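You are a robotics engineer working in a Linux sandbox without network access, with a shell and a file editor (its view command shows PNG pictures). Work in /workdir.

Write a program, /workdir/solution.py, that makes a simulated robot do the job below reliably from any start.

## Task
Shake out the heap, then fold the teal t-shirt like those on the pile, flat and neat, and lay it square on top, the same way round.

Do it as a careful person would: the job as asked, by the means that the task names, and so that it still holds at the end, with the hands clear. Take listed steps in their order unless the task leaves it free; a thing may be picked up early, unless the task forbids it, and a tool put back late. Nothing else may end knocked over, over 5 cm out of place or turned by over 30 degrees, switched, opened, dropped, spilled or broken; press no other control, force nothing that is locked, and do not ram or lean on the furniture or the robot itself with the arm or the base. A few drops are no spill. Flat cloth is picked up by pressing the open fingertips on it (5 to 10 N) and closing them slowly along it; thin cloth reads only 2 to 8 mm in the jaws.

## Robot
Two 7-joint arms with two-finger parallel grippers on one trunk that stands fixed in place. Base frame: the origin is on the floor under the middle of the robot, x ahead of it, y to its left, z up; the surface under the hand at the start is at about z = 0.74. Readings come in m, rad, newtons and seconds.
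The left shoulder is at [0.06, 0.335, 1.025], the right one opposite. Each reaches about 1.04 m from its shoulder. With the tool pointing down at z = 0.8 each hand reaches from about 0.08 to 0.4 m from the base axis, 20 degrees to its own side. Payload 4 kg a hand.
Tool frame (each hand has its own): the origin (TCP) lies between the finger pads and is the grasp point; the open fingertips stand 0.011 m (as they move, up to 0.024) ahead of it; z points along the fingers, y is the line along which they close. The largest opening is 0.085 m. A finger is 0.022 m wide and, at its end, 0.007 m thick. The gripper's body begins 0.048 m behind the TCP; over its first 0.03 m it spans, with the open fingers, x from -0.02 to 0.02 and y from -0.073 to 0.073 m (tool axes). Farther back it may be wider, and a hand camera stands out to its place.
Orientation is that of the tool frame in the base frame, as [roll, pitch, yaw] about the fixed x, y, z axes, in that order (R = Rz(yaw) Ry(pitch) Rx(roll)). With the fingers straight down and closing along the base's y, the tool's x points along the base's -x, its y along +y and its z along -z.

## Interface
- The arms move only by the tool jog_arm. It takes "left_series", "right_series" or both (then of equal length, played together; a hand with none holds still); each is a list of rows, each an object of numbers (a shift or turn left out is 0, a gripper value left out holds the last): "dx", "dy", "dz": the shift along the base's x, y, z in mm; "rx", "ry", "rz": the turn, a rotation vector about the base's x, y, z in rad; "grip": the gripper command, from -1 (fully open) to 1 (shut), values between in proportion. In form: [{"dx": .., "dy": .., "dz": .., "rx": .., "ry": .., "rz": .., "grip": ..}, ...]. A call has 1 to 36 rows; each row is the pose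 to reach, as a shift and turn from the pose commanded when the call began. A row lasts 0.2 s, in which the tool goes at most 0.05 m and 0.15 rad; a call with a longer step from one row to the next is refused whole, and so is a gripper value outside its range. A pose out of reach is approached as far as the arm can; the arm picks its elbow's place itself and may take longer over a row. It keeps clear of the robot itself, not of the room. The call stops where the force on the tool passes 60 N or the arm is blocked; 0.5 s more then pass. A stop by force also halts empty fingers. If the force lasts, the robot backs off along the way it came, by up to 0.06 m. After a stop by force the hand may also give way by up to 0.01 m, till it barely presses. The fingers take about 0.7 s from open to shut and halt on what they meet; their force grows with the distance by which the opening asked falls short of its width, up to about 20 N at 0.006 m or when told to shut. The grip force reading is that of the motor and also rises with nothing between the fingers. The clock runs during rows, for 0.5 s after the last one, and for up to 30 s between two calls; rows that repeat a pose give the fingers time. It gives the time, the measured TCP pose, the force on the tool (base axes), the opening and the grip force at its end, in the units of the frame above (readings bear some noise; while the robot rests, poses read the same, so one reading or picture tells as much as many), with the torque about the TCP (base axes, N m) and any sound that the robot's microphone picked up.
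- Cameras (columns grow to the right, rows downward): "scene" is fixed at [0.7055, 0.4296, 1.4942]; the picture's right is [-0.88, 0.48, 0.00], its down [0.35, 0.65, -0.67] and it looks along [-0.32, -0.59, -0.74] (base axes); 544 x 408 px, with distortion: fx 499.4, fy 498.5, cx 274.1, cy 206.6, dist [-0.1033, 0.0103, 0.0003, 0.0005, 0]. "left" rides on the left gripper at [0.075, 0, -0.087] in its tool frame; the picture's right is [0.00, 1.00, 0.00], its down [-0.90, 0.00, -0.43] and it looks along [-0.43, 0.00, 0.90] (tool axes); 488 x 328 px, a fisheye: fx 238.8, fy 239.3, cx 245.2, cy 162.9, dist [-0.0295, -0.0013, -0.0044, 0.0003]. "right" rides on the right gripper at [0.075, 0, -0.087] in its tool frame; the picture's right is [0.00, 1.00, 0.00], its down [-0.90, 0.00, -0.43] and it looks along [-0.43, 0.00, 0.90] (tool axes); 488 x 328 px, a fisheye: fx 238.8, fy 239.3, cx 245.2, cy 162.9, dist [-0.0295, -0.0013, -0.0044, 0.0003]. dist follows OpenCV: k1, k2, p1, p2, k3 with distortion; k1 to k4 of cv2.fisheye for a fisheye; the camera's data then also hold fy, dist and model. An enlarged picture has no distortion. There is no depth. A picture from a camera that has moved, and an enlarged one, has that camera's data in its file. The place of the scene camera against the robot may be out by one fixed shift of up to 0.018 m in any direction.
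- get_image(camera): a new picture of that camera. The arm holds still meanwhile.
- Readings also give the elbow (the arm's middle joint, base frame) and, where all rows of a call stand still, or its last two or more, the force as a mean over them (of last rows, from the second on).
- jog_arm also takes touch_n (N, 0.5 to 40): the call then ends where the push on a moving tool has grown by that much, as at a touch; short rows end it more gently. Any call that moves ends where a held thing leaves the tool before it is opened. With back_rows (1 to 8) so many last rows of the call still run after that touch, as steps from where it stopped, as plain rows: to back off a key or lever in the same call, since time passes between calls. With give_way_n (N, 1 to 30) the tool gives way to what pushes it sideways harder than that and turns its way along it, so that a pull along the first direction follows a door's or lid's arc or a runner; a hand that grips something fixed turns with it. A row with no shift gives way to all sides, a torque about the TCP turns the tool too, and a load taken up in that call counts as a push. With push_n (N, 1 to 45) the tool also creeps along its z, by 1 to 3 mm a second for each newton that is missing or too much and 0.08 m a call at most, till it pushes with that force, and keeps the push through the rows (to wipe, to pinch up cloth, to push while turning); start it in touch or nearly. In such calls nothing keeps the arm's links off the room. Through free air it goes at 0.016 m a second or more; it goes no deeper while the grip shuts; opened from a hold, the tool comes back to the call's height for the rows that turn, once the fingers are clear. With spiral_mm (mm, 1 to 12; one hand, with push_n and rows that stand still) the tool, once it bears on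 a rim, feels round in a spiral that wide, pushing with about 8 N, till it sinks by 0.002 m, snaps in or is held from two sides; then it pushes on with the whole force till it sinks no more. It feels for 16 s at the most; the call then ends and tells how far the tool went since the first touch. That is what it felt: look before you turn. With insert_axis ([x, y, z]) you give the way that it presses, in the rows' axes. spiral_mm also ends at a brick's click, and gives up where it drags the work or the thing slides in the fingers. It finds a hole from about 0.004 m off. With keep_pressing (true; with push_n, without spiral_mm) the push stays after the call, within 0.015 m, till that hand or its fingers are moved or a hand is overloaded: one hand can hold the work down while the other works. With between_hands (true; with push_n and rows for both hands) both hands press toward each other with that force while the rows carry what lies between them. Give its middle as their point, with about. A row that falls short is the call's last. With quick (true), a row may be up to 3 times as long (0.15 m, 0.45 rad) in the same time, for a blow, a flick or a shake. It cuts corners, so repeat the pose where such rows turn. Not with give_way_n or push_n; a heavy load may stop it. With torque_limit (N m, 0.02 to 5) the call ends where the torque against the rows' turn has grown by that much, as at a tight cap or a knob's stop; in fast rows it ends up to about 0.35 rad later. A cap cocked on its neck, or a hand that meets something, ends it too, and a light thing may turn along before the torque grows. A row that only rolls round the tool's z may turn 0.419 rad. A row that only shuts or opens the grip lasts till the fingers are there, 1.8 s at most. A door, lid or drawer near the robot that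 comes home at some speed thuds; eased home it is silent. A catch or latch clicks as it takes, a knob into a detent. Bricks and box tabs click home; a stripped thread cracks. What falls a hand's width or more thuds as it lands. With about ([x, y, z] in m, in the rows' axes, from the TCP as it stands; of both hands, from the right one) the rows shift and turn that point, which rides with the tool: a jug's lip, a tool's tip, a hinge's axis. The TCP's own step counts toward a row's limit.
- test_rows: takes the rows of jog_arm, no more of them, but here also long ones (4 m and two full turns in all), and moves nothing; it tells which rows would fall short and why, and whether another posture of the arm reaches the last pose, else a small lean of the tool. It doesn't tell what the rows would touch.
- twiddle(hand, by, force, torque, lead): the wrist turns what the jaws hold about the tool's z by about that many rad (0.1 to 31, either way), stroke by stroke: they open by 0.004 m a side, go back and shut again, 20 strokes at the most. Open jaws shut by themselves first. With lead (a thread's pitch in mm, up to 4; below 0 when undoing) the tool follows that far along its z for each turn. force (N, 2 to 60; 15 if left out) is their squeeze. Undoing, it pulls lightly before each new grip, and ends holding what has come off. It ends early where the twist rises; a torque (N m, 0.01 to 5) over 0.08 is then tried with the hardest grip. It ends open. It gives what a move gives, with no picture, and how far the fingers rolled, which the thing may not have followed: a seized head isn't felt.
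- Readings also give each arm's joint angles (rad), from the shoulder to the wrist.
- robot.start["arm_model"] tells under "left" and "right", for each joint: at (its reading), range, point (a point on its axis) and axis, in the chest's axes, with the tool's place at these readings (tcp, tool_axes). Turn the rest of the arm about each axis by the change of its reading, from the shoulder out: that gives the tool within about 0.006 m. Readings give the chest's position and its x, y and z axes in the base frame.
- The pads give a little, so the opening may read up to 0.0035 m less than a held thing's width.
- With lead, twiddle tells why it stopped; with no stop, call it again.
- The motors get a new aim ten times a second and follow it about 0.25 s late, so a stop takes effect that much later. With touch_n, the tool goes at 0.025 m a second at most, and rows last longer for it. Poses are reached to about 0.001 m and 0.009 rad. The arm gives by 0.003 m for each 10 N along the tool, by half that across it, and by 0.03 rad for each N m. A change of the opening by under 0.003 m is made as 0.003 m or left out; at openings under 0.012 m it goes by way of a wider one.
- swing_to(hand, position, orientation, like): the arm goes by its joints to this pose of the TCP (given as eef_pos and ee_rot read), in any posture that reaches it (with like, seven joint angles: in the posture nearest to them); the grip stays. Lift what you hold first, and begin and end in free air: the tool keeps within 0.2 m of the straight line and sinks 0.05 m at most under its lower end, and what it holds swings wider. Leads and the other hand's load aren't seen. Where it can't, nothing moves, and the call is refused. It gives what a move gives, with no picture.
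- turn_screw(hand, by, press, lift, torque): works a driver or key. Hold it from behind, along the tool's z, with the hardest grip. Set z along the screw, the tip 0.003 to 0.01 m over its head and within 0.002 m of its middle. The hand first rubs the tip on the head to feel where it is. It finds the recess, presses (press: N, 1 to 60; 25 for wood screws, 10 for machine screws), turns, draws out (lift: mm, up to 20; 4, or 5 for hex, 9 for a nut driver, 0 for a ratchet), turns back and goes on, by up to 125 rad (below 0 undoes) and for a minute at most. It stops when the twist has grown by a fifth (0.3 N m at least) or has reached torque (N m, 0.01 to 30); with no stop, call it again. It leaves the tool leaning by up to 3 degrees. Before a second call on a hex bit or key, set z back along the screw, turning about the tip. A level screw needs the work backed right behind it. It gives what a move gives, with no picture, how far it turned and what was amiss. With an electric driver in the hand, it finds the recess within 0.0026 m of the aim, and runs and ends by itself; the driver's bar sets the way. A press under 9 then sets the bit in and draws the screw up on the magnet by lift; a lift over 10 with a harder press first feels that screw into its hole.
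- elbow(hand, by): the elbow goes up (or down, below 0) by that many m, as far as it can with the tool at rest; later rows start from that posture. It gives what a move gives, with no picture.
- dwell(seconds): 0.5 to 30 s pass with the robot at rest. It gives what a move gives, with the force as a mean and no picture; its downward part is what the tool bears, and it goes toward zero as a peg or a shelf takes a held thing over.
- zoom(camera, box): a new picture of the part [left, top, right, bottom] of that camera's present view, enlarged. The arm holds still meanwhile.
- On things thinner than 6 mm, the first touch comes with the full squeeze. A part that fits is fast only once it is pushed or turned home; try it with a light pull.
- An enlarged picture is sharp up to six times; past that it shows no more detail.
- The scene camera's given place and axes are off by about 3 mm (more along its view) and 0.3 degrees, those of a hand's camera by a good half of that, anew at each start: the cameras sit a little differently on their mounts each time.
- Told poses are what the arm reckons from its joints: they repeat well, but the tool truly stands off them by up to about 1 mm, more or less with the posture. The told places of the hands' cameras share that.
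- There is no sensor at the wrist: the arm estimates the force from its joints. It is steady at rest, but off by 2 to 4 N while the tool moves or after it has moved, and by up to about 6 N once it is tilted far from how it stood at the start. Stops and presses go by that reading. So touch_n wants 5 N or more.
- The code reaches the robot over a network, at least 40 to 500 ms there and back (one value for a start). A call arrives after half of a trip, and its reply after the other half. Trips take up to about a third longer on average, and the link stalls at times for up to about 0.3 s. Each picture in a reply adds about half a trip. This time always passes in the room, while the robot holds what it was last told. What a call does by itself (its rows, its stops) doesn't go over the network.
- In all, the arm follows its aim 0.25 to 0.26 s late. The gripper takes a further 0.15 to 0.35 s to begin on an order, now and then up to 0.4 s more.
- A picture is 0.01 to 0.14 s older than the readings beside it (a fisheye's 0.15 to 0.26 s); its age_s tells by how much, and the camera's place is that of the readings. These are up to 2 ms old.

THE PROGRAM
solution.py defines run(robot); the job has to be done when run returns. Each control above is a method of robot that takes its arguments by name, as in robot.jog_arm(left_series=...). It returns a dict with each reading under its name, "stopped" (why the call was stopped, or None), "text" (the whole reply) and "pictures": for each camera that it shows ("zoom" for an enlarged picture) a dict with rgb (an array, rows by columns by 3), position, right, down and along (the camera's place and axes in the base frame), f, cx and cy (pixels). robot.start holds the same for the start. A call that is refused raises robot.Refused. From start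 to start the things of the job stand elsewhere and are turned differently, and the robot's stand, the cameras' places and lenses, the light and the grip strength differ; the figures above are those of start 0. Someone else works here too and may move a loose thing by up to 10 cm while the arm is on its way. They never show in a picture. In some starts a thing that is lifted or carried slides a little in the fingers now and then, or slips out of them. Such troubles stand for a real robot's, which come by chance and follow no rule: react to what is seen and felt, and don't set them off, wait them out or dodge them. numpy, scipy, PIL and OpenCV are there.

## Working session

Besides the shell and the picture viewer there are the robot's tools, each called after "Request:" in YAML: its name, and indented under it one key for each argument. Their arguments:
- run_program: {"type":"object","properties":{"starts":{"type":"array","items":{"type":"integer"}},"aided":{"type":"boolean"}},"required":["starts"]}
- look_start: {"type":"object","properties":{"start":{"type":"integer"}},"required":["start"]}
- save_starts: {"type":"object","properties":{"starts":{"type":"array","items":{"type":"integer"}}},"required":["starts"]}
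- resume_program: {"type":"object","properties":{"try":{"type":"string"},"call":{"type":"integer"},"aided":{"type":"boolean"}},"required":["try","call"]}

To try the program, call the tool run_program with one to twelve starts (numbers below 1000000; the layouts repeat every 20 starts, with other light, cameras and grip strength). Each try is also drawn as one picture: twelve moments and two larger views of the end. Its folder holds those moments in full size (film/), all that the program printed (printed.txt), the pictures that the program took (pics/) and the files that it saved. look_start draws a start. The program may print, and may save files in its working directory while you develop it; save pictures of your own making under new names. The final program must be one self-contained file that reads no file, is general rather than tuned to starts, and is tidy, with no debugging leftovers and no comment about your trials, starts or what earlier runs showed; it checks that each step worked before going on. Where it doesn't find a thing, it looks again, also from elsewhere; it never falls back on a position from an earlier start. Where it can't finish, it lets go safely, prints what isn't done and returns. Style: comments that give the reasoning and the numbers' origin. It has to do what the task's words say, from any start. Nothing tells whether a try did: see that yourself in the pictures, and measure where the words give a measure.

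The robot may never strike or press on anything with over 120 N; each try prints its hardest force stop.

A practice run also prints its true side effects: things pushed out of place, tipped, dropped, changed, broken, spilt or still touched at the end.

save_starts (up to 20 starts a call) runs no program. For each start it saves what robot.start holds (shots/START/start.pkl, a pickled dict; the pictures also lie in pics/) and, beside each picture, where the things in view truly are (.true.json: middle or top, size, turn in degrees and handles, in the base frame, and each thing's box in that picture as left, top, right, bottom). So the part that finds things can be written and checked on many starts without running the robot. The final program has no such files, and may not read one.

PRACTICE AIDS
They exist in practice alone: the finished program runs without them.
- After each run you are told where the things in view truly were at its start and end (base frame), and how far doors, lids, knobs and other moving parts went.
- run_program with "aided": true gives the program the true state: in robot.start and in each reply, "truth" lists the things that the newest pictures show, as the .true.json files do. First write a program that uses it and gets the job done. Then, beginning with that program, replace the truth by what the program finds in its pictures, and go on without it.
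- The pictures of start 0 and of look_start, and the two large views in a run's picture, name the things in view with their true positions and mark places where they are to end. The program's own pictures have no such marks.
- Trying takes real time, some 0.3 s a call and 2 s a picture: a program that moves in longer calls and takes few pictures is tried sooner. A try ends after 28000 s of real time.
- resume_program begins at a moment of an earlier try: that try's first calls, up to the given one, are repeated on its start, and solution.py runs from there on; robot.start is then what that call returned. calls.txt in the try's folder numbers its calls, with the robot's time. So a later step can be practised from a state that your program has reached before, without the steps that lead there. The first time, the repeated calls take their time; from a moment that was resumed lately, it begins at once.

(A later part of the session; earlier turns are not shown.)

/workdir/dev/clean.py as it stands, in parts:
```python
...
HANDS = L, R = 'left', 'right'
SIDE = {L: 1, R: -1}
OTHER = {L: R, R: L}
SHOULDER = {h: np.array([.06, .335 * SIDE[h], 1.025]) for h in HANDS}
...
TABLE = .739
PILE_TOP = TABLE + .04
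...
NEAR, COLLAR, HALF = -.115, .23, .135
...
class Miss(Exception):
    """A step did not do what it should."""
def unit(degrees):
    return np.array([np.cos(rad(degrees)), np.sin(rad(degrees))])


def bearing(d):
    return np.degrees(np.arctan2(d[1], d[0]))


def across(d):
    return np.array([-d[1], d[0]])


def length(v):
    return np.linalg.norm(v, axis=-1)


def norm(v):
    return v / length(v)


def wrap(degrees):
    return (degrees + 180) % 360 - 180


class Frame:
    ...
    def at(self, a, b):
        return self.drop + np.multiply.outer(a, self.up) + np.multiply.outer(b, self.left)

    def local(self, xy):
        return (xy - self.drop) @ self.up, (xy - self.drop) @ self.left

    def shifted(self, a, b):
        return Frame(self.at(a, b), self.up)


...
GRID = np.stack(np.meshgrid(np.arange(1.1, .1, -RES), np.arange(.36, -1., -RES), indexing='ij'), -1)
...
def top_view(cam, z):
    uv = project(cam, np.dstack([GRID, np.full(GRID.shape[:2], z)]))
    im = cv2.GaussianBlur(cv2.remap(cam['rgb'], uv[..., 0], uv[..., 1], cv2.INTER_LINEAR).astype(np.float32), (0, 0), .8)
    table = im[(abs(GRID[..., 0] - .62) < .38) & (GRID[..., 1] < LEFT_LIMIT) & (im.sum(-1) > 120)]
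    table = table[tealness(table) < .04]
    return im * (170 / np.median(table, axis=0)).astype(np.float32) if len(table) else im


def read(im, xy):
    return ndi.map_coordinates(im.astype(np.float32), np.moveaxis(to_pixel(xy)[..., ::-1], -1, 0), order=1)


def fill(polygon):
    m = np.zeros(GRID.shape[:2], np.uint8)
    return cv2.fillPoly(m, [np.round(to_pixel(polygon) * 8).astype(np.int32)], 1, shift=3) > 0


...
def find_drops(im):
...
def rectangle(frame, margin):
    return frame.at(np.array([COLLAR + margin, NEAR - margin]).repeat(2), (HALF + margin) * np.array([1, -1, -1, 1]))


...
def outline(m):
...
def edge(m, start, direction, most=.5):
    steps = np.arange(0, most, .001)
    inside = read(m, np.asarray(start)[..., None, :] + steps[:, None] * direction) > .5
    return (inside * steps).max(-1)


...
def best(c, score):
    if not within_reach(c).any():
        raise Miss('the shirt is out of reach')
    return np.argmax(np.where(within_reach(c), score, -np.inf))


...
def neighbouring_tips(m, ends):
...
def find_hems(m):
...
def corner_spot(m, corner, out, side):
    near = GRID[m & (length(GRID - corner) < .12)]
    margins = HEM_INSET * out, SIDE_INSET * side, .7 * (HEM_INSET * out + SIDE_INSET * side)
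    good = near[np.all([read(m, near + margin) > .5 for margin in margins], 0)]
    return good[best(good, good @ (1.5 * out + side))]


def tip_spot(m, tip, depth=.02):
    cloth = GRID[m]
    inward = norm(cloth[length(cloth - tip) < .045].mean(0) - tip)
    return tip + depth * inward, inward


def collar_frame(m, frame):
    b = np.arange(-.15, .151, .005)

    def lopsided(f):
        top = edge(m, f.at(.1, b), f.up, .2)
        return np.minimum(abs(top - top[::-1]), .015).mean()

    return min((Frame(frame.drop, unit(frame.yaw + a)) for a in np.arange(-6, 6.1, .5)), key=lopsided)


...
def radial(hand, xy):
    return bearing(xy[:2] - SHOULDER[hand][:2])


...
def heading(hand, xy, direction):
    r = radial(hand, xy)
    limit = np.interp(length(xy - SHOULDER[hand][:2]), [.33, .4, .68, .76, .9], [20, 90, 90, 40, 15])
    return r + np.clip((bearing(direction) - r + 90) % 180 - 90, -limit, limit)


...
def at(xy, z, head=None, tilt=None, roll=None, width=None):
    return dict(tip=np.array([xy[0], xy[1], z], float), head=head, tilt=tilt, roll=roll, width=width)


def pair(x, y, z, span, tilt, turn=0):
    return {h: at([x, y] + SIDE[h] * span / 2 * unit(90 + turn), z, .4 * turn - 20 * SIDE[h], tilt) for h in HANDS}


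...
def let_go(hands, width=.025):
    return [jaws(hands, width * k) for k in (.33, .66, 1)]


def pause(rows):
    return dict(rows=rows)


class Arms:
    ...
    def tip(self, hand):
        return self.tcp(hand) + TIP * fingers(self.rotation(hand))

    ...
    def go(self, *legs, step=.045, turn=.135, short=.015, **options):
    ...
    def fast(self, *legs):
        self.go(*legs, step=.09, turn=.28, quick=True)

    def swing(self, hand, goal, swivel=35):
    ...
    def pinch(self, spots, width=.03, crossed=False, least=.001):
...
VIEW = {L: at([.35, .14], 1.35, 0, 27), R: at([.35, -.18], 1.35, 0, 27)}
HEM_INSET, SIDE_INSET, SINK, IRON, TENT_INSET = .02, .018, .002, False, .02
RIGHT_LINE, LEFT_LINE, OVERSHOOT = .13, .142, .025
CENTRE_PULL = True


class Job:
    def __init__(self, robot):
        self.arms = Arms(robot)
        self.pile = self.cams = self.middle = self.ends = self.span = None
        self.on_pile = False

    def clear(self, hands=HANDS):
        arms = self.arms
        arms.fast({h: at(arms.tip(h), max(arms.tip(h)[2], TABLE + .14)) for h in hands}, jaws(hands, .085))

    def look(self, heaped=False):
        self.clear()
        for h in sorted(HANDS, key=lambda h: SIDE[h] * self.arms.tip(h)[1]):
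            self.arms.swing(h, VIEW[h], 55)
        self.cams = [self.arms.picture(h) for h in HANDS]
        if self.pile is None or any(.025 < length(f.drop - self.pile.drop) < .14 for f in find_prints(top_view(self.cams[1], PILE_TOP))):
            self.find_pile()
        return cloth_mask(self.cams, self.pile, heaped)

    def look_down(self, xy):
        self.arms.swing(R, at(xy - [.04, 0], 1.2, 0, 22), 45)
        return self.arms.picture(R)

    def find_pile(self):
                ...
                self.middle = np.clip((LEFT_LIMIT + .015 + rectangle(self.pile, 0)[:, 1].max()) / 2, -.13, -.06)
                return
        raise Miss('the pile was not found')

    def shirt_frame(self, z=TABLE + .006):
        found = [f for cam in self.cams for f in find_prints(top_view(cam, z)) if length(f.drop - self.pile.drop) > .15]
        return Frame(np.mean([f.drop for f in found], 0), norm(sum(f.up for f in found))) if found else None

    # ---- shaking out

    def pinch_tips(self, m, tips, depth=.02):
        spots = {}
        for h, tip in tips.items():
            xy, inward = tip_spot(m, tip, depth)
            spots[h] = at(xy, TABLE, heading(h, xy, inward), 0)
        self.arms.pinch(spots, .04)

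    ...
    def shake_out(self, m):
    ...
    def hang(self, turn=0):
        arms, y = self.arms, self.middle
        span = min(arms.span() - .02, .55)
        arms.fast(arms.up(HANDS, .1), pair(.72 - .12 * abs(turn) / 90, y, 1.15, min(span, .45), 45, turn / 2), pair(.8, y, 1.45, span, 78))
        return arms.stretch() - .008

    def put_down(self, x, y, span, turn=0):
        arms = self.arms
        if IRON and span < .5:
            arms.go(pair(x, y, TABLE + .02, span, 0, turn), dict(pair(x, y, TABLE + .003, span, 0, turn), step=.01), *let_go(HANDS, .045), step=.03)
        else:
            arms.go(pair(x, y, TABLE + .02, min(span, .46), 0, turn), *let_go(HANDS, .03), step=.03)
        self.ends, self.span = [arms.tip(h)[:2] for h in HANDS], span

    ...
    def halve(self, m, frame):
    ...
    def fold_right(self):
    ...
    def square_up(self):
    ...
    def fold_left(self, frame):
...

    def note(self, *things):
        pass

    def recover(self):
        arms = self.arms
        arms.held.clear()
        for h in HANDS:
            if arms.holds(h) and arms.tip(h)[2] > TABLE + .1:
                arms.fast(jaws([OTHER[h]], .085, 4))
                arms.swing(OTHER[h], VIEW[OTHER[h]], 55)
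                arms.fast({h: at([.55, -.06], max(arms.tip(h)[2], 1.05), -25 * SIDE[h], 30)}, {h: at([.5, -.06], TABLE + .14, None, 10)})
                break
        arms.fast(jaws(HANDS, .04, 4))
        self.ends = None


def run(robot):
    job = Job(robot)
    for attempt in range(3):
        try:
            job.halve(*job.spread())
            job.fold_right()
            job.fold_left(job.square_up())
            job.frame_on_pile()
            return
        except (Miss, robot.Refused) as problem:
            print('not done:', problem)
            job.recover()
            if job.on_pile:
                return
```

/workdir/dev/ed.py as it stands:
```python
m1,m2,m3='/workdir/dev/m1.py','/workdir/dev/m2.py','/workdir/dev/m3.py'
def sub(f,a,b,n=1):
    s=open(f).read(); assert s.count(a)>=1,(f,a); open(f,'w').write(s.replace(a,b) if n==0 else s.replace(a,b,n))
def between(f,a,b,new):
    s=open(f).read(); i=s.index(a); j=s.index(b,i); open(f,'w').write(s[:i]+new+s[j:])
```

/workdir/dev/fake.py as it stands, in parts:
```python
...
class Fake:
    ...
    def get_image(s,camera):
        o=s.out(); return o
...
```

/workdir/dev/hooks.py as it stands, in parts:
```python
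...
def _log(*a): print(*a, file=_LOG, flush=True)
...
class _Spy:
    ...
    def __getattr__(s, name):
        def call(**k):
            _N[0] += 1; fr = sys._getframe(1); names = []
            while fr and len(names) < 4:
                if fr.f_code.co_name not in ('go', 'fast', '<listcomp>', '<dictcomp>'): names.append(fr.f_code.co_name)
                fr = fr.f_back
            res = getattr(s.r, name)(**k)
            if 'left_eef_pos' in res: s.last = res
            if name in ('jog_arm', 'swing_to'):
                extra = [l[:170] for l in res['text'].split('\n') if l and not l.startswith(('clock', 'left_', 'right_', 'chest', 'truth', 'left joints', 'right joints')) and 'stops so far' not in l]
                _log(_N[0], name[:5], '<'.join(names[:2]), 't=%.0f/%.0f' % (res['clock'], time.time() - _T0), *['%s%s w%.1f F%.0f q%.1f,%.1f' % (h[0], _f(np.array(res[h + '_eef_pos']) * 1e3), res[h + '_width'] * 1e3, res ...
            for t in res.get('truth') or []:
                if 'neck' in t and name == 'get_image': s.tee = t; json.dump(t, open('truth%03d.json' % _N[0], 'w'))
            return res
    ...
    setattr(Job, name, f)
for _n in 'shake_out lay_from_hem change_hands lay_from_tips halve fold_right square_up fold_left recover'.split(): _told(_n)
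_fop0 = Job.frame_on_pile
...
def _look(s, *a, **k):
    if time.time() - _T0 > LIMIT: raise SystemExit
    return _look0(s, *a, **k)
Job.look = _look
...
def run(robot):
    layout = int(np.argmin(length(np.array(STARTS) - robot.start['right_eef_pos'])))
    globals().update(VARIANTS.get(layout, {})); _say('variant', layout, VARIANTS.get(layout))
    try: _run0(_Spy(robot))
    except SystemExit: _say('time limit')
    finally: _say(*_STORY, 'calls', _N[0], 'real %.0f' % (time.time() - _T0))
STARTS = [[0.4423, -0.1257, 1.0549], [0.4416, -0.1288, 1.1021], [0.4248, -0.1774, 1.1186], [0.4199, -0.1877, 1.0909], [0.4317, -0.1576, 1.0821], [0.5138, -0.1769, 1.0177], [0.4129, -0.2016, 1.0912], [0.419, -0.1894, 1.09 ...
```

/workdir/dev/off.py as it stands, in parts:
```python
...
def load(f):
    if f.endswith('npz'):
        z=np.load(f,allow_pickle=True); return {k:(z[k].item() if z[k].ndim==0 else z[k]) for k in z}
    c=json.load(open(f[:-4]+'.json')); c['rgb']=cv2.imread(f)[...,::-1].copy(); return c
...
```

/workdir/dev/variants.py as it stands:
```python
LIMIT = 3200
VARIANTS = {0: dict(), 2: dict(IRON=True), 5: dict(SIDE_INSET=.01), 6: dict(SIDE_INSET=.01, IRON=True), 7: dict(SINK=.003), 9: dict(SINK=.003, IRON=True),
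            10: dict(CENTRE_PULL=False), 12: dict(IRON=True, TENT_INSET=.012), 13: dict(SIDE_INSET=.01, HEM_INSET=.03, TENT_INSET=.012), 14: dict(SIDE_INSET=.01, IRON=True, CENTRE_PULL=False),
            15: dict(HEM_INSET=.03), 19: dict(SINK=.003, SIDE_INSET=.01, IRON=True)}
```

```bash
cd /workdir; cp dev/m3.py dev/m3_s5.py; cp dev/m1.py dev/m1_s5.py; grep -h "t 0.03\|flap" runs/013_start10/printed.txt | cut -c1-250; python3 - <<'E'
exec(open('/workdir/dev/ed.py').read())
s=open(m1).read(); s=s[:s.index('def collar_frame')]
s+='''def sides(m, frame, a):
    return np.array([edge(m, frame.at(a, 0), SIDE[h] * frame.left) for h in HANDS])


def ends(m, frame, b, middle=.15):
    return [middle + s * edge(m, frame.at(middle, b), s * frame.up, .7) for s in (-1, 1)]


def centre_line(m, first, last):
    frame = Frame(GRID[m].mean(0), unit(0))
    for _ in range(3):
        a = np.median(ends(m, frame, np.linspace(-.1, .1, 9), 0)[1]) - np.linspace(first, last, 12)
        slope, offset = np.polyfit(a, [.5, -.5] @ sides(m, frame, a), 1)
        frame = Frame(frame.at(0, offset), norm(frame.up + slope * frame.left))
    return frame.shifted(ends(m, frame, np.linspace(-.11, .11, 45), 0)[0].min(), 0)


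def collar_offset(m, frame):
    def lopsided(shift):
        top = ends(m, frame, shift + np.linspace(-.14, .14, 57))[0]
        return np.minimum(abs(top - top[::-1]), .015).mean()

    return min(np.arange(-.04, .041, .002), key=lopsided)

'''
open(m1,'w').write(s)
s=open(m3).read()
head=s[:s.index('    def put_down')]
tail=s[s.index('    def note(self'):]
head=head.replace("""HEM_INSET, SIDE_INSET, SINK, IRON, TENT_INSET = .02, .018, .002, False, .02
RIGHT_LINE, LEFT_LINE, OVERSHOOT = .13, .142, .025
CENTRE_PULL = True
""","""HEM_INSET, SIDE_INSET, SINK = .02, .013, .002
LINE, FOLDED = .138, .355
COLLAR_OVER, END_INSET, FOLD_IN, FOLD_OPEN, FOLD_SIDE, SEAM = False, .04, .012, .05, .03, False
""").replace("self.on_pile = False","self.on_pile = self.away = False")
head=head[:head.index("    def shirt_frame")]+"""    def face_up(self):
        return any(length(GRID[drop].mean(0) - self.pile.drop) > .15
                   for cam in self.cams for drop, _ in find_drops(top_view(cam, TABLE + .006)))

"""+head[head.index("    # ---- shaking out"):]
head=head.replace("        return cloth_mask(self.cams, self.pile, heaped)\n","""        m = cloth_mask(self.cams, self.pile, heaped)
        if m is None:
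            raise Miss('the shirt was not found')
        return m
""")
body='''    def shakes(self, span):
        return [dict(pair(.8 + dx, self.middle, 1.45 + dz, span, 78), step=.14)
                for dx, dz in [(-.06, .03), (.05, -.03), (-.06, .03), (.03, 0)]]

    def lay(self, span):
        arms, y, x = self.arms, self.middle, .94 - max(span - .45, 0) / 6
        arms.fast(*self.shakes(span), dict(pair(x, y, 1.43, span, 88), step=.04), pause(3), dict(pair(x - .05, y, 1.34, span, 80), step=.045),
                  dict(pair(.34, y, .86, min(span, .6), 10), step=.06))
        arms.go(pair(.27, y, TABLE + .02, min(span, .46), 0), *let_go(HANDS, .03), step=.03)
        self.ends, self.span, self.away = [arms.tip(h)[:2] for h in HANDS], span, False

    def lay_away(self, span):
        arms, y = self.arms, self.middle

        def both(x, z, tilt, inward, step):
            return dict({h: at([x, y + SIDE[h] * span / 2], z, -inward * SIDE[h], tilt) for h in HANDS}, step=step)

        arms.fast(*self.shakes(span), both(.4, 1.44, 72, 58, .065), dict(both(.28, 1.435, 72, 64, .03), rows=7), pause(4))
        arms.fast(both(.34, 1.37, 70, 60, .03), both(.62, 1.1, 50, 42, .055), both(.89, TABLE + .07, 40, 8, .055))
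        arms.go(both(.95, TABLE + .012, 40, 8, .03), *let_go(HANDS, .03))
        self.ends, self.span, self.away = [arms.tip(h)[:2] for h in HANDS], span, True

    def lay_from_hem(self, m, corners):
        side = norm(corners[L] - corners[R])
        out, spots = -across(side), {}
        for h in HANDS:
            xy = corner_spot(m, corners[h], out, SIDE[h] * side)
            spots[h] = at(xy, TABLE, heading(h, xy, out), 0)
        self.arms.pinch(spots, .04, least=.003)
        span = self.hang(wrap(bearing(side) - 90))
        (self.lay_away if .41 < span < .5 else self.lay)(span)

    def hang_by(self, m, tips):
        self.pinch_tips(m, dict(zip(HANDS, sorted(tips, key=lambda p: -p[1]))), .018)
        return self.hang()

    def turn_over(self, span):
        arms, span = self.arms, min(span, .52)
        arms.fast(*self.shakes(span), dict(pair(.7, 0, 1.44, span, 65, 45), step=.06), dict(pair(.56, .13, 1.41, span, 50, 90), step=.05),
                  pause(3), dict(pair(.56, .09, 1.33, span, 45, 90), step=.04), dict(pair(.56, -.2, 1.03, span, 15, 90), step=.06),
                  dict(pair(.56, -.22, .85, .42, 10, 90), step=.07))
        arms.go(pair(.56, -.22, TABLE + .05, .42, 10, 90), *let_go(HANDS, .03), step=.03)
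        m = self.look()
        c = outline(m)
        hems = [hem for hem in find_hems(m) if norm(hem[2] - hem[1])[0] < -.75]
        corners = min(hems, key=lambda hem: hem[0])[1:] if hems else [c[best(c, c @ [x, 1])] for x in (.8, -.8)]
        if corners[0][0] < corners[1][0] + .25:
            raise Miss('the hem did not come to lie at the side')
        self.lay_from_hem(m, dict(zip(HANDS, corners)), 1)

    def lay_again(self, m):
        c = outline(m)
        hems = [hem for hem in find_hems(m) if norm(hem[2] - hem[1])[1] > .75]
        near, far = ([c[best(c, c @ [x, y])] for y in (.8, -.8)] for x in (-1, 1))
        if self.face_up() and (hems or self.away):
            self.turn_over(self.hang_by(m, near))
        elif self.away:
            self.lay(self.hang_by(m, near))
        elif hems:
            self.lay_from_hem(m, dict(zip((R, L), min(hems, key=lambda hem: hem[0])[1:])))
        elif self.span < .5 and np.ptp(c[:, 0]) > .52:
            self.lay(self.hang_by(m, far))
        else:
            self.lay(self.hang_by(m, neighbouring_tips(m, self.ends)))

    def flat_frame(self, m):
        if not self.away or self.face_up():
            return None
        frame = centre_line(m, .06, .38)
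        top, hem = ends(m, frame, np.linspace(-.15, .15, 31))
        widths = sides(m, frame, np.linspace(.1, .6, 21))
        offset = collar_offset(m, frame)
        self.note('flat', frame.yaw, offset, top[::5], hem[::5], widths.min(1), widths.max(1))
        if abs(offset) < .03 and top.max() < .065 and hem.min() > .62 and widths.min() > .2:
            collar = frame.at(0, offset)
            return Frame(collar, norm(frame.at(hem.mean(), 0) - collar))

    def spread(self):
        for turn in range(12):
            m = self.look(heaped=self.ends is None)
            frame = self.flat_frame(m)
            if frame:
                return m, frame
            if self.ends and np.ptp(GRID[m][:, 0]) > .2:
                self.lay_again(m)
            else:
                self.shake_out(m)
                self.lay(self.hang())
        raise Miss('the shirt did not come to lie flat')

    # ---- folding

    def fold_side(self, m, frame, hand):
        arms, other, out = self.arms, OTHER[hand], SIDE[hand] * frame.left
        c = outline(m)
        a, b = frame.local(c)
        b *= SIDE[hand]
        hem = corner_spot(m, c[best(c, a + b)], frame.up, out)
        cuff = tip_spot(m, c[best(c, b - .35 * a - (a > .28))], .018)[0]
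        if SEAM:
            cuff = frame.at(ends(m, frame, SIDE[hand] * .21)[0] + .016, SIDE[hand] * .21)
        spots = {hand: at(hem, TABLE, radial(hand, hem), 20), other: at(cuff, TABLE, 78 * SIDE[hand], 25)}
        arms.pinch(spots, .036, crossed=True)
        radius = {h: (s['tip'][:2] - frame.drop) @ out - LINE for h, s in spots.items()}
        self.note('flap', radius[hand], radius[other])

        def arc(inward, up):
            return {h: at(s['tip'][:2] - inward * radius[h] * out + (.004 if h == hand else -.004) * frame.up,
                          TABLE + .012 + up * radius[h], None, None if h == hand else 25 + 15 * inward) for h, s in spots.items()}

        arms.go(arc(.05, .2), arc(.85, .95), arc(1.15, .85), arc(1.85, .15), arc(1.93, .03), *let_go(HANDS), step=.02)

    def fold_over(self, m):
        arms, frame = self.arms, centre_line(m, .04, .6)
        self.note('strip', frame.yaw, collar_offset(m, frame), *sides(m, frame, np.linspace(.05, .63, 11)))
        hem = np.median(ends(m, frame, np.linspace(-.11, .11, 9))[1])
        end, way = (0, 1) if COLLAR_OVER else (1, -1)
        b = [1, -1] * (sides(m, frame, .06 if COLLAR_OVER else hem - .04) - END_INSET)
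        a = ends(m, frame, b)[end] + way * .016
        goal = 2 * FOLDED - a + (-.025 if COLLAR_OVER else 0)
        self.note('over', hem, a, b, goal)
        arms.pinch({h: at(frame.at(a[i], b[i]), TABLE + .001, -15 * SIDE[h], 0) for i, h in enumerate(HANDS)}, .036, least=.003)

        def arc(part, z, tilt):
            return {h: at(frame.at(a[i] + part * (goal[i] - a[i]), b[i] + .002 * SIDE[h]), TABLE + z, None, tilt) for i, h in enumerate(HANDS)}

        arms.go(arc(.03, .04, None), arc(.42, .26, 40 - 30 * COLLAR_OVER), arc(.6, .24, 35 - 25 * COLLAR_OVER), step=.035)
        arms.go(arc(.95, .055, 20), arc(1, .028, 15), *let_go(HANDS), step=.028)

    def lay_on_pile(self, m):
        arms, frame = self.arms, centre_line(m, .04, .3)
        self.find_pile()
        near, far = ends(m, frame, np.linspace(-.11, .11, 23))
        size = far.max() if COLLAR_OVER else np.median(far)
        self.note('packet', frame.yaw, near[::4], far[::4], *sides(m, frame, np.linspace(.04, size - .03, 7)))
        end, way = (0, 1) if COLLAR_OVER else (1, -1)
        b = [1, -1] * (sides(m, frame, .04 if COLLAR_OVER else size - .04) - FOLD_SIDE)
        a = ends(m, frame, b)[end] + way * FOLD_IN
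        arms.pinch({h: at(frame.at(a[i], b[i]), TABLE + .002, frame.yaw - 90 * SIDE[h], 25) for i, h in enumerate(HANDS)}, FOLD_OPEN, least=.004)
        span = length(frame.at(a[0], b[0]) - frame.at(a[1], b[1])) + .004
        goal = self.pile.shifted((NEAR + COLLAR - size) / 2 + FOLD_IN - .008, 0)

        def ridge(f, a, z, inward=90, tilt=25):
            return {L: at(f.at(a, span / 2), z, f.yaw * (inward == 90) - inward, tilt), R: at(f.at(a, -span / 2), z, f.yaw + 90, 15), 'far': .72}

        here = frame.shifted(a.mean(), b.mean())
        start = next(d for d in np.arange(size + .015, 0, -.002) if length(np.r_[goal.at(d, span / 2), PILE_TOP + size] - SHOULDER[L]) < 1.045)
        self.note('start', size, start)
        arms.go(ridge(here, .005 * way, TABLE + .04), ridge(here, .12 * way, PILE_TOP + size + .03, 75, 45), step=.03)
        self.on_pile = True
        arms.go(ridge(goal, start, PILE_TOP + size + .02, 62, 70), pause(5), step=.03, short=.03)
        arms.go(ridge(goal, start - .025, PILE_TOP + size - .04, 62, 70), ridge(goal, .035, PILE_TOP + .05, 80, 45),
                ridge(goal, 0, PILE_TOP + .022, 85, 40), *let_go(HANDS), step=.025)
        self.clear()
        arms.swing(L, VIEW[L], 55)

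    def frame_on_pile(self):
        self.cams = [self.look_down(self.pile.at(.055, 0))]
        found = find_prints(top_view(self.cams[0], PILE_TOP + .02))
        if not found:
            raise Miss('the print does not show on the pile')
        self.note('on pile', *self.pile.local(found[0].drop), found[0].yaw - self.pile.yaw)

'''
body=body.replace("def lay_from_hem(self, m, corners):","def lay_from_hem(self, m, corners):").replace("dict(zip(HANDS, corners)), 1)","dict(zip(HANDS, corners)))")
tail=tail.replace("""            job.halve(*job.spread())
            job.fold_right()
            job.fold_left(job.square_up())
""","""            m, frame = job.spread()
            for hand in R, L:
                job.fold_side(m, frame, hand)
                m = job.look()
            job.fold_over(m)
            job.lay_on_pile(job.look())
""").replace("self.ends = None","self.ends, self.away = None, False")
open(m3,'w').write(head+body+tail)
h='/workdir/dev/hooks.py'
sub(h,"'shake_out lay_from_hem change_hands lay_from_tips halve fold_right square_up fold_left recover'","'shake_out lay_from_hem turn_over hang_by fold_side fold_over lay_on_pile recover'")
sub(h,"    if time.time() - _T0 > LIMIT: raise SystemExit\n","    if time.time() - _T0 > LIMIT + 1200 * (sys._getframe(1).f_code.co_name != 'spread'): raise SystemExit\n")
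sub(h,"            for t in res.get('truth')","            if name == 'jog_arm' and names[0] in SNAP: s.r.get_image(camera='scene'); _log('   snap', names[0])\n            for t in res.get('truth')")
sub(h,"    layout = int(np.argmin(length(np.array(STARTS) - robot.start['right_eef_pos'])))\n","    layout = int(np.argmin(length(np.array(STARTS) - robot.start['right_eef_pos']))); key = round(robot.start['pictures']['scene']['f'], 1); layout = KEYS.get(key, layout)\n")
E
cat > dev/dry.py <<'E'
import sys; sys.path.insert(0,'/workdir/dev')
import fake,pickle
exec(open('/workdir/dev/clean.py').read())
for a in sys.argv[2:]: exec(a)
def shape(f,pts): return fill(np.array([f.at(a,b) for a,b in pts]+[f.at(a,-b) for a,b in pts[::-1]]))
FLAT=[(.68,.228),(.26,.228),(.26,.29),(.1,.3),(.03,.135),(0,.07),(.016,0)]; STRIP=[(.68,.14),(.03,.14),(0,.07),(.016,0)]; PACK=[(.355,.14),(.03,.14),(0,.07),(.016,0)]
find_prints=find_drops=lambda *a:[]; top_view=lambda *a:None
M=[shape(Frame(np.array([.28,-.1]),unit(0)),FLAT)]
cloth_mask=lambda *a,**k:M[0]
PILES=pickle.load(open('/workdir/dev/piles.pkl','rb'))
def new(s):
    j=Job(fake.Fake()); j.pile=Frame(*PILES[s]); j.middle=np.clip((.19+rectangle(j.pile,0)[:,1].max())/2,-.13,-.06); j.find_pile=lambda:j.look_down(j.pile.at(.055,0)); j.arms.swing(L,VIEW[L],55); j.arms.swing(R,VIEW[R],55); return j
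def attempt(name,f):
    print(name)
    try: f()
    except Miss as e: print('   MISS',e)
if 'u' in sys.argv[1]:
  for s in 7,12:
    j=new(s); r=j.arms.robot; y=j.middle
    r.span=.45; m=shape(Frame(np.array([.02,y]),unit(5)),FLAT)&(GRID[...,0]>.25); j.span=.6; attempt('hem',lambda:j.lay_again(m)); j.look()
    M[0]=m=shape(Frame(np.array([.28,y]),unit(0)),FLAT); r.span=.58; attempt('T',lambda:j.lay_again(m)); j.look()
    j.away=True; j.face_up=lambda:True; M[0]=shape(Frame(np.array([.56,-.6]),unit(90)),FLAT)&(GRID[...,1]>-.28); r.span=.48; attempt('turn',lambda:j.lay_again(m))
if 'f' in sys.argv[1]:
    for s in 7,8,12,18,10:
        j=new(s); j.note=lambda *a:print('    ',a[0],*[np.round(x,3) for x in a[1:]]) if a[0] in('start',) or s==7 else 0
        f=Frame(np.array([.28,j.middle]),unit(2)); M[0]=m=shape(f,FLAT); j.away=True; fr=j.flat_frame(m)
        for h in R,L: attempt('side %d %s'%(s,h),lambda:j.fold_side(m,fr,h)); j.look()
        attempt('over',lambda:j.fold_over(shape(f,STRIP))); j.look()
        attempt('pile',lambda:j.lay_on_pile(shape(Frame(f.at(.7,0),-f.up) if COLLAR_OVER else f,PACK)))
E
sed -i '/^LIMIT/,$d' dev/variants.py; echo "LIMIT = 2500; SNAP = 'lay', 'lay_away', 'fold_over', 'lay_on_pile', 'turn_over'; KEYS = {}; VARIANTS = {}" >> dev/variants.py; sh dev/mk.sh; cd /tmp/w;  python3 /workdir/dev/dry.py uf
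```

```text
flap {'left': np.float64(0.14096295881621956), 'right': np.float64(0.0694581641418015)}
  t 0.03: -0.230..0.158  t 0.13: -0.240..0.148  t 0.23: -0.239..0.145  t 0.33: -0.239..0.137  t 0.43: -0.265..0.135  t 0.53: -0.290..0.136  t 0.63: -0.188..0.128 len -0.018 0.673
flap {'left': np.float64(0.06016274598182891), 'right': np.float64(0.10498917004419439)}
  t 0.03: -0.224..0.152  t 0.13: -0.236..0.146  t 0.23: -0.239..0.143  t 0.33: -0.239..0.137  t 0.43: -0.267..0.135  t 0.53: -0.288..0.134  t 0.63: -0.184..0.126 len -0.022 0.673
hemTraceback (most recent call last):
  File "/workdir/dev/dry.py", line 20, in <module>
    r.span=.45; m=shape(Frame(np.array([.02,y]),unit(5)),FLAT)&(GRID[...,0]>.25); j.span=.6; attempt('hem',lambda:j.lay_again(m)); j.look()
                                                                                             ~~~~~~~^^^^^^^^^^^^^^^^^^^^^^^^^^^^^
  File "/workdir/dev/dry.py", line 15, in attempt
    try: f()
         ~^^
  File "/workdir/dev/dry.py", line 20, in <lambda>
    r.span=.45; m=shape(Frame(np.array([.02,y]),unit(5)),FLAT)&(GRID[...,0]>.25); j.span=.6; attempt('hem',lambda:j.lay_again(m)); j.look()
                                                                                                                  ~~~~~~~~~~~^^^
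  File "<string>", line 648, in lay_again
  File "<string>", line 549, in face_up
TypeError: 'NoneType' object is not iterable
```

Request:
save_starts:
  starts: [22,30,34,39,25,29,42,50,54,59]

```text
shots/22: start.pkl, pics/000_scene.true.json, pics/000_right.true.json, pics/000_left.true.json
shots/30: start.pkl, pics/000_scene.true.json, pics/000_right.true.json, pics/000_left.true.json
shots/34: start.pkl, pics/000_scene.true.json, pics/000_right.true.json, pics/000_left.true.json
shots/39: start.pkl, pics/000_scene.true.json, pics/000_right.true.json, pics/000_left.true.json
shots/25: start.pkl, pics/000_scene.true.json, pics/000_right.true.json, pics/000_left.true.json
shots/29: start.pkl, pics/000_scene.true.json, pics/000_right.true.json, pics/000_left.true.json
shots/42: start.pkl, pics/000_scene.true.json, pics/000_right.true.json, pics/000_left.true.json
shots/50: start.pkl, pics/000_scene.true.json, pics/000_right.true.json, pics/000_left.true.json
shots/54: start.pkl, pics/000_scene.true.json, pics/000_right.true.json, pics/000_left.true.json
shots/59: start.pkl, pics/000_scene.true.json, pics/000_right.true.json, pics/000_left.true.json
```

```bash
cd /workdir; sed -i 's/j.arms.swing(L,VIEW\[L\],55); j.arms.swing(R,VIEW\[R\],55); return j/j.look(); return j/' dev/dry.py; cd /tmp/w;  python3 /workdir/dev/dry.py uf 2>&1 | sed 's/np.float64//g' | grep -v "'new'"; python3 - <<'E'
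import pickle,numpy as np
for s in [*range(20),22,30,34,39,25,29,42,50,54,59]:
    st=pickle.load(open(f'/workdir/shots/{s}/start.pkl','rb')); c=st['pictures']['scene']; print(s,round(c['f'],1),np.round(c['position'],2),np.round(c['along'],2),st['right_eef_pos'])
E
```

```text
hem
    ['lay_again', 'lay_from_hem', 'lay_away'] gap 0.39 low 0.97 q1 [-2.  -2.1] [-0.1 -0.5] [(0.5), (0.8)]
    ['lay_again', 'lay_from_hem', 'lay_away'] gap 0.35 low 0.88 q1 [-2.  -2.1] [ 0.3 -0. ] [(-0.0), (0.3)]
T
turn
    ['<lambda>', 'lay_again', 'turn_over'] gap 0.03 low 0.95 q1 [-1.5 -1. ] [-0.3  0. ] [(-0.9), (0.7)]
    ['attempt', '<lambda>', 'lay_again', 'turn_over'] gap 0.02 low 0.89 q1 [-1.5 -0.1] [-1.5 -0.1] [(-0.8), (0.7)]
    ['turn_over', 'look', 'clear'] gap 0.02 low 0.97 q1 [-1.5 -0.1] [-1.5 -0.1] [(-0.9), (0.7)]
    ['turn_over', 'lay_from_hem', 'lay_away'] gap 0.41 low 0.97 q1 [-0.9 -2.2] [ 0.  -0.5] [(1.3), (0.9)]
    ['turn_over', 'lay_from_hem', 'lay_away'] gap 0.37 low 0.88 q1 [-0.8 -2.2] [ 0.4 -0. ] [(0.3), (0.3)]
hem
    ['lay_again', 'lay_from_hem', 'lay_away'] gap 0.39 low 0.97 q1 [-2.  -2.1] [ 0.1 -0.6] [(0.4), (0.9)]
    ['lay_again', 'lay_from_hem', 'lay_away'] gap 0.35 low 0.88 q1 [-2.  -2.1] [ 0.4 -0.1] [(-0.2), (0.4)]
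T
turn
    ['<lambda>', 'lay_again', 'turn_over'] gap 0.02 low 0.95 q1 [-1.6 -1. ] [-0.1  0.1] [(-0.9), (0.7)]
    ['attempt', '<lambda>', 'lay_again', 'turn_over'] gap 0.02 low 0.89 q1 [-1.6 -0.1] [-1.5 -0.1] [(-0.9), (0.7)]
    ['turn_over', 'look', 'clear'] gap 0.02 low 0.97 q1 [-1.6 -0. ] [-1.6 -0. ] [(-0.9), (0.7)]
    ['turn_over', 'lay_from_hem', 'lay_away'] gap 0.41 low 0.97 q1 [-0.6 -2.3] [ 0.2 -0.6] [(1.2), (1.1)]
    ['turn_over', 'lay_from_hem', 'lay_away'] gap 0.37 low 0.88 q1 [-0.5 -2.3] [ 0.5 -0.1] [(0.1), (0.5)]
     flat 1.969 -0.002 [0.037 0.013 0.005 0.016 0.005 0.016 0.038] [0.683 0.682 0.682 0.682 0.682 0.681 0.681] [0.228 0.228] [0.299 0.301]
side 7 right
    swing gap 0.01 ['<lambda>', 'fold_side', 'pinch']
    ['<lambda>', 'fold_side', 'pinch'] gap 0.02 low 0.82 q1 [ 0.8 -0.1] [ 0.9 -0.1] [(0.1), (-0.3)]
     flap 0.078 0.145
    ['attempt', '<lambda>', 'fold_side'] gap 0.04 low 0.80 q1 [ 0.  -0.1] [0.9 0.2] [(0.8), (-0.6)]
side 7 left
     flap 0.078 0.107
    ['attempt', '<lambda>', 'fold_side'] gap 0.15 low 0.77 q1 [ 0.1 -0.2] [0.4 0.4] [(-0.5), (0.6)]
over
     strip 1.872 0.0 [0.139 0.14  0.14  0.14  0.14  0.14  0.14  0.14  0.14  0.14  0.141] [0.142 0.142 0.141 0.141 0.141 0.141 0.141 0.141 0.141 0.141 0.141]
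     over 0.68 [0.665 0.664] [ 0.1   -0.101] [0.045 0.046]
pile
     packet 2.131 [0.017 0.    0.009 0.015 0.005 0.01 ] [0.355 0.357 0.356 0.356 0.357 0.357] [0.14  0.141 0.141 0.141 0.141 0.141 0.14 ] [0.141 0.141 0.14  0.14  0.14  0.14  0.142]
     start 0.356 0.371
side 8 right
    swing gap 0.01 ['<lambda>', 'fold_side', 'pinch']
    ['<lambda>', 'fold_side', 'pinch'] gap 0.02 low 0.82 q1 [ 0.8 -0.1] [ 0.9 -0.1] [(0.1), (-0.3)]
    ['attempt', '<lambda>', 'fold_side'] gap 0.05 low 0.80 q1 [-0.  -0.1] [0.9 0.2] [(0.8), (-0.6)]
side 8 left
    ['attempt', '<lambda>', 'fold_side'] gap 0.15 low 0.77 q1 [ 0.1 -0.1] [0.4 0.5] [(-0.5), (0.6)]
    ['look', 'clear'] gap 0.21 low 0.80 q1 [ 0.4 -0.2] [0.4 0.1] [(-0.4), (-0.3)]
over
pile
     start 0.356 0.371
side 12 right
    swing gap -0.01 ['<lambda>', 'fold_side', 'pinch']
    ['<lambda>', 'fold_side', 'pinch'] gap -0.01 low 0.82 q1 [ 0.9 -0.2] [ 1.  -0.1] [(0.1), (-0.3)]
    ['attempt', '<lambda>', 'fold_side'] gap 0.01 low 0.80 q1 [ 0.2 -0.1] [1.  0.1] [(0.7), (-0.5)]
side 12 left
    ['attempt', '<lambda>', 'fold_side'] gap 0.14 low 0.80 q1 [ 0.1 -0.7] [0.5 0.4] [(-0.5), (0.6)]
over
    ['<lambda>', 'fold_over', 'pinch'] gap 0.13 low 0.79 q1 [ 0.3 -0. ] [ 0.3 -0. ] [(-0.7), (-0.0)]
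pile
     start 0.356 0.269
side 18 right
    swing gap -0.01 ['<lambda>', 'fold_side', 'pinch']
    ['<lambda>', 'fold_side', 'pinch'] gap -0.01 low 0.82 q1 [ 0.9 -0.2] [ 1.  -0.1] [(0.1), (-0.3)]
    ['attempt', '<lambda>', 'fold_side'] gap 0.01 low 0.80 q1 [ 0.2 -0.1] [1.  0.1] [(0.7), (-0.5)]
side 18 left
    ['attempt', '<lambda>', 'fold_side'] gap 0.14 low 0.80 q1 [ 0.1 -0.7] [0.5 0.4] [(-0.5), (0.6)]
over
    ['<lambda>', 'fold_over', 'pinch'] gap 0.13 low 0.79 q1 [ 0.3 -0. ] [ 0.3 -0. ] [(-0.7), (-0.0)]
pile
     start 0.356 0.371
side 10 right
    swing gap -0.01 ['<lambda>', 'fold_side', 'pinch']
    ['<lambda>', 'fold_side', 'pinch'] gap -0.01 low 0.82 q1 [ 0.9 -0.2] [ 1.  -0.1] [(0.1), (-0.3)]
    ['attempt', '<lambda>', 'fold_side'] gap 0.01 low 0.80 q1 [ 0.2 -0.1] [1.  0.1] [(0.7), (-0.5)]
side 10 left
    ['attempt', '<lambda>', 'fold_side'] gap 0.14 low 0.80 q1 [ 0.1 -0.7] [0.5 0.4] [(-0.5), (0.6)]
over
    ['<lambda>', 'fold_over', 'pinch'] gap 0.13 low 0.79 q1 [ 0.3 -0. ] [ 0.3 -0. ] [(-0.7), (-0.0)]
pile
     start 0.356 0.331
0 499.4 [0.71 0.43 1.49] [-0.32 -0.59 -0.74] [0.4423, -0.1257, 1.0549]
1 499.4 [0.8 0.4 1.5] [-0.46 -0.52 -0.72] [0.4416, -0.1288, 1.1021]
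2 499.4 [ 0.71 -0.48  1.43] [-0.3   0.67 -0.68] [0.4248, -0.1774, 1.1186]
3 499.4 [0.78 0.33 1.5 ] [-0.46 -0.46 -0.76] [0.4199, -0.1877, 1.0909]
4 499.4 [ 0.81 -0.34  1.45] [-0.47  0.49 -0.73] [0.4317, -0.1576, 1.0821]
5 499.4 [0.83 0.58 1.3 ] [-0.48 -0.75 -0.46] [0.5138, -0.1769, 1.0177]
6 499.4 [ 0.74 -0.39  1.51] [-0.37  0.53 -0.76] [0.4129, -0.2016, 1.0912]
7 499.4 [ 0.86 -0.22  1.53] [-0.55  0.26 -0.79] [0.419, -0.1894, 1.0931]
8 499.4 [ 0.9  -0.61  1.69] [-0.38  0.6  -0.7 ] [0.4389, -0.1368, 1.1114]
9 499.4 [ 0.87 -0.26  1.54] [-0.56  0.33 -0.76] [0.5, -0.2135, 1.0236]
10 499.4 [0.71 0.43 1.47] [-0.34 -0.65 -0.68] [0.4272, -0.1698, 1.1198]
11 499.4 [ 0.84 -0.25  1.49] [-0.5   0.37 -0.78] [0.4429, -0.1241, 1.105]
12 499.4 [0.67 0.4  1.51] [-0.27 -0.63 -0.72] [0.4131, -0.2036, 1.1241]
13 499.4 [ 0.9  -0.3   1.43] [-0.59  0.41 -0.69] [0.4378, -0.1405, 1.1241]
14 499.4 [ 0.87 -0.29  1.42] [-0.57  0.42 -0.7 ] [0.5138, -0.1766, 1.0394]
15 499.4 [ 0.88 -0.42  1.35] [-0.55  0.59 -0.59] [0.4307, -0.1599, 1.0903]
16 499.4 [ 0.91 -0.09  1.51] [-0.58  0.14 -0.8 ] [0.435, -0.1488, 1.056]
17 499.4 [ 0.76 -0.49  1.4 ] [-0.35  0.7  -0.62] [0.4918, -0.2295, 1.0596]
18 471.2 [ 0.79 -0.42  1.42] [-0.43  0.61 -0.66] [0.4267, -0.1717, 1.0757]
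19 499.4 [ 0.91 -0.3   1.48] [-0.62  0.37 -0.7 ] [0.4951, -0.2259, 1.0338]
22 499.4 [ 0.85 -0.43  1.36] [-0.51  0.61 -0.6 ] [0.4952, -0.2233, 1.0557]
30 470.7 [ 0.69 -0.45  1.41] [-0.26  0.7  -0.67] [0.4388, -0.1359, 1.1027]
34 499.4 [0.72 0.46 1.45] [-0.35 -0.67 -0.66] [0.4158, -0.1957, 1.0802]
39 499.4 [0.82 0.29 1.51] [-0.48 -0.36 -0.8 ] [0.5007, -0.2113, 1.0422]
25 499.4 [ 0.91 -0.41  1.43] [-0.59  0.52 -0.61] [0.4862, -0.2435, 1.0177]
29 472.7 [ 0.65 -0.4   1.48] [-0.21  0.62 -0.76] [0.4357, -0.1459, 1.0881]
42 499.4 [ 0.89 -0.44  1.34] [-0.55  0.62 -0.56] [0.5033, -0.2041, 1.0396]
50 499.4 [ 0.87 -0.24  1.49] [-0.55  0.33 -0.77] [0.4313, -0.1589, 1.1135]
54 499.4 [0.89 0.33 1.47] [-0.59 -0.4  -0.7 ] [0.4332, -0.1539, 1.1048]
59 499.4 [0.69 0.49 1.34] [-0.28 -0.76 -0.59] [0.5198, -0.1594, 1.038]
```

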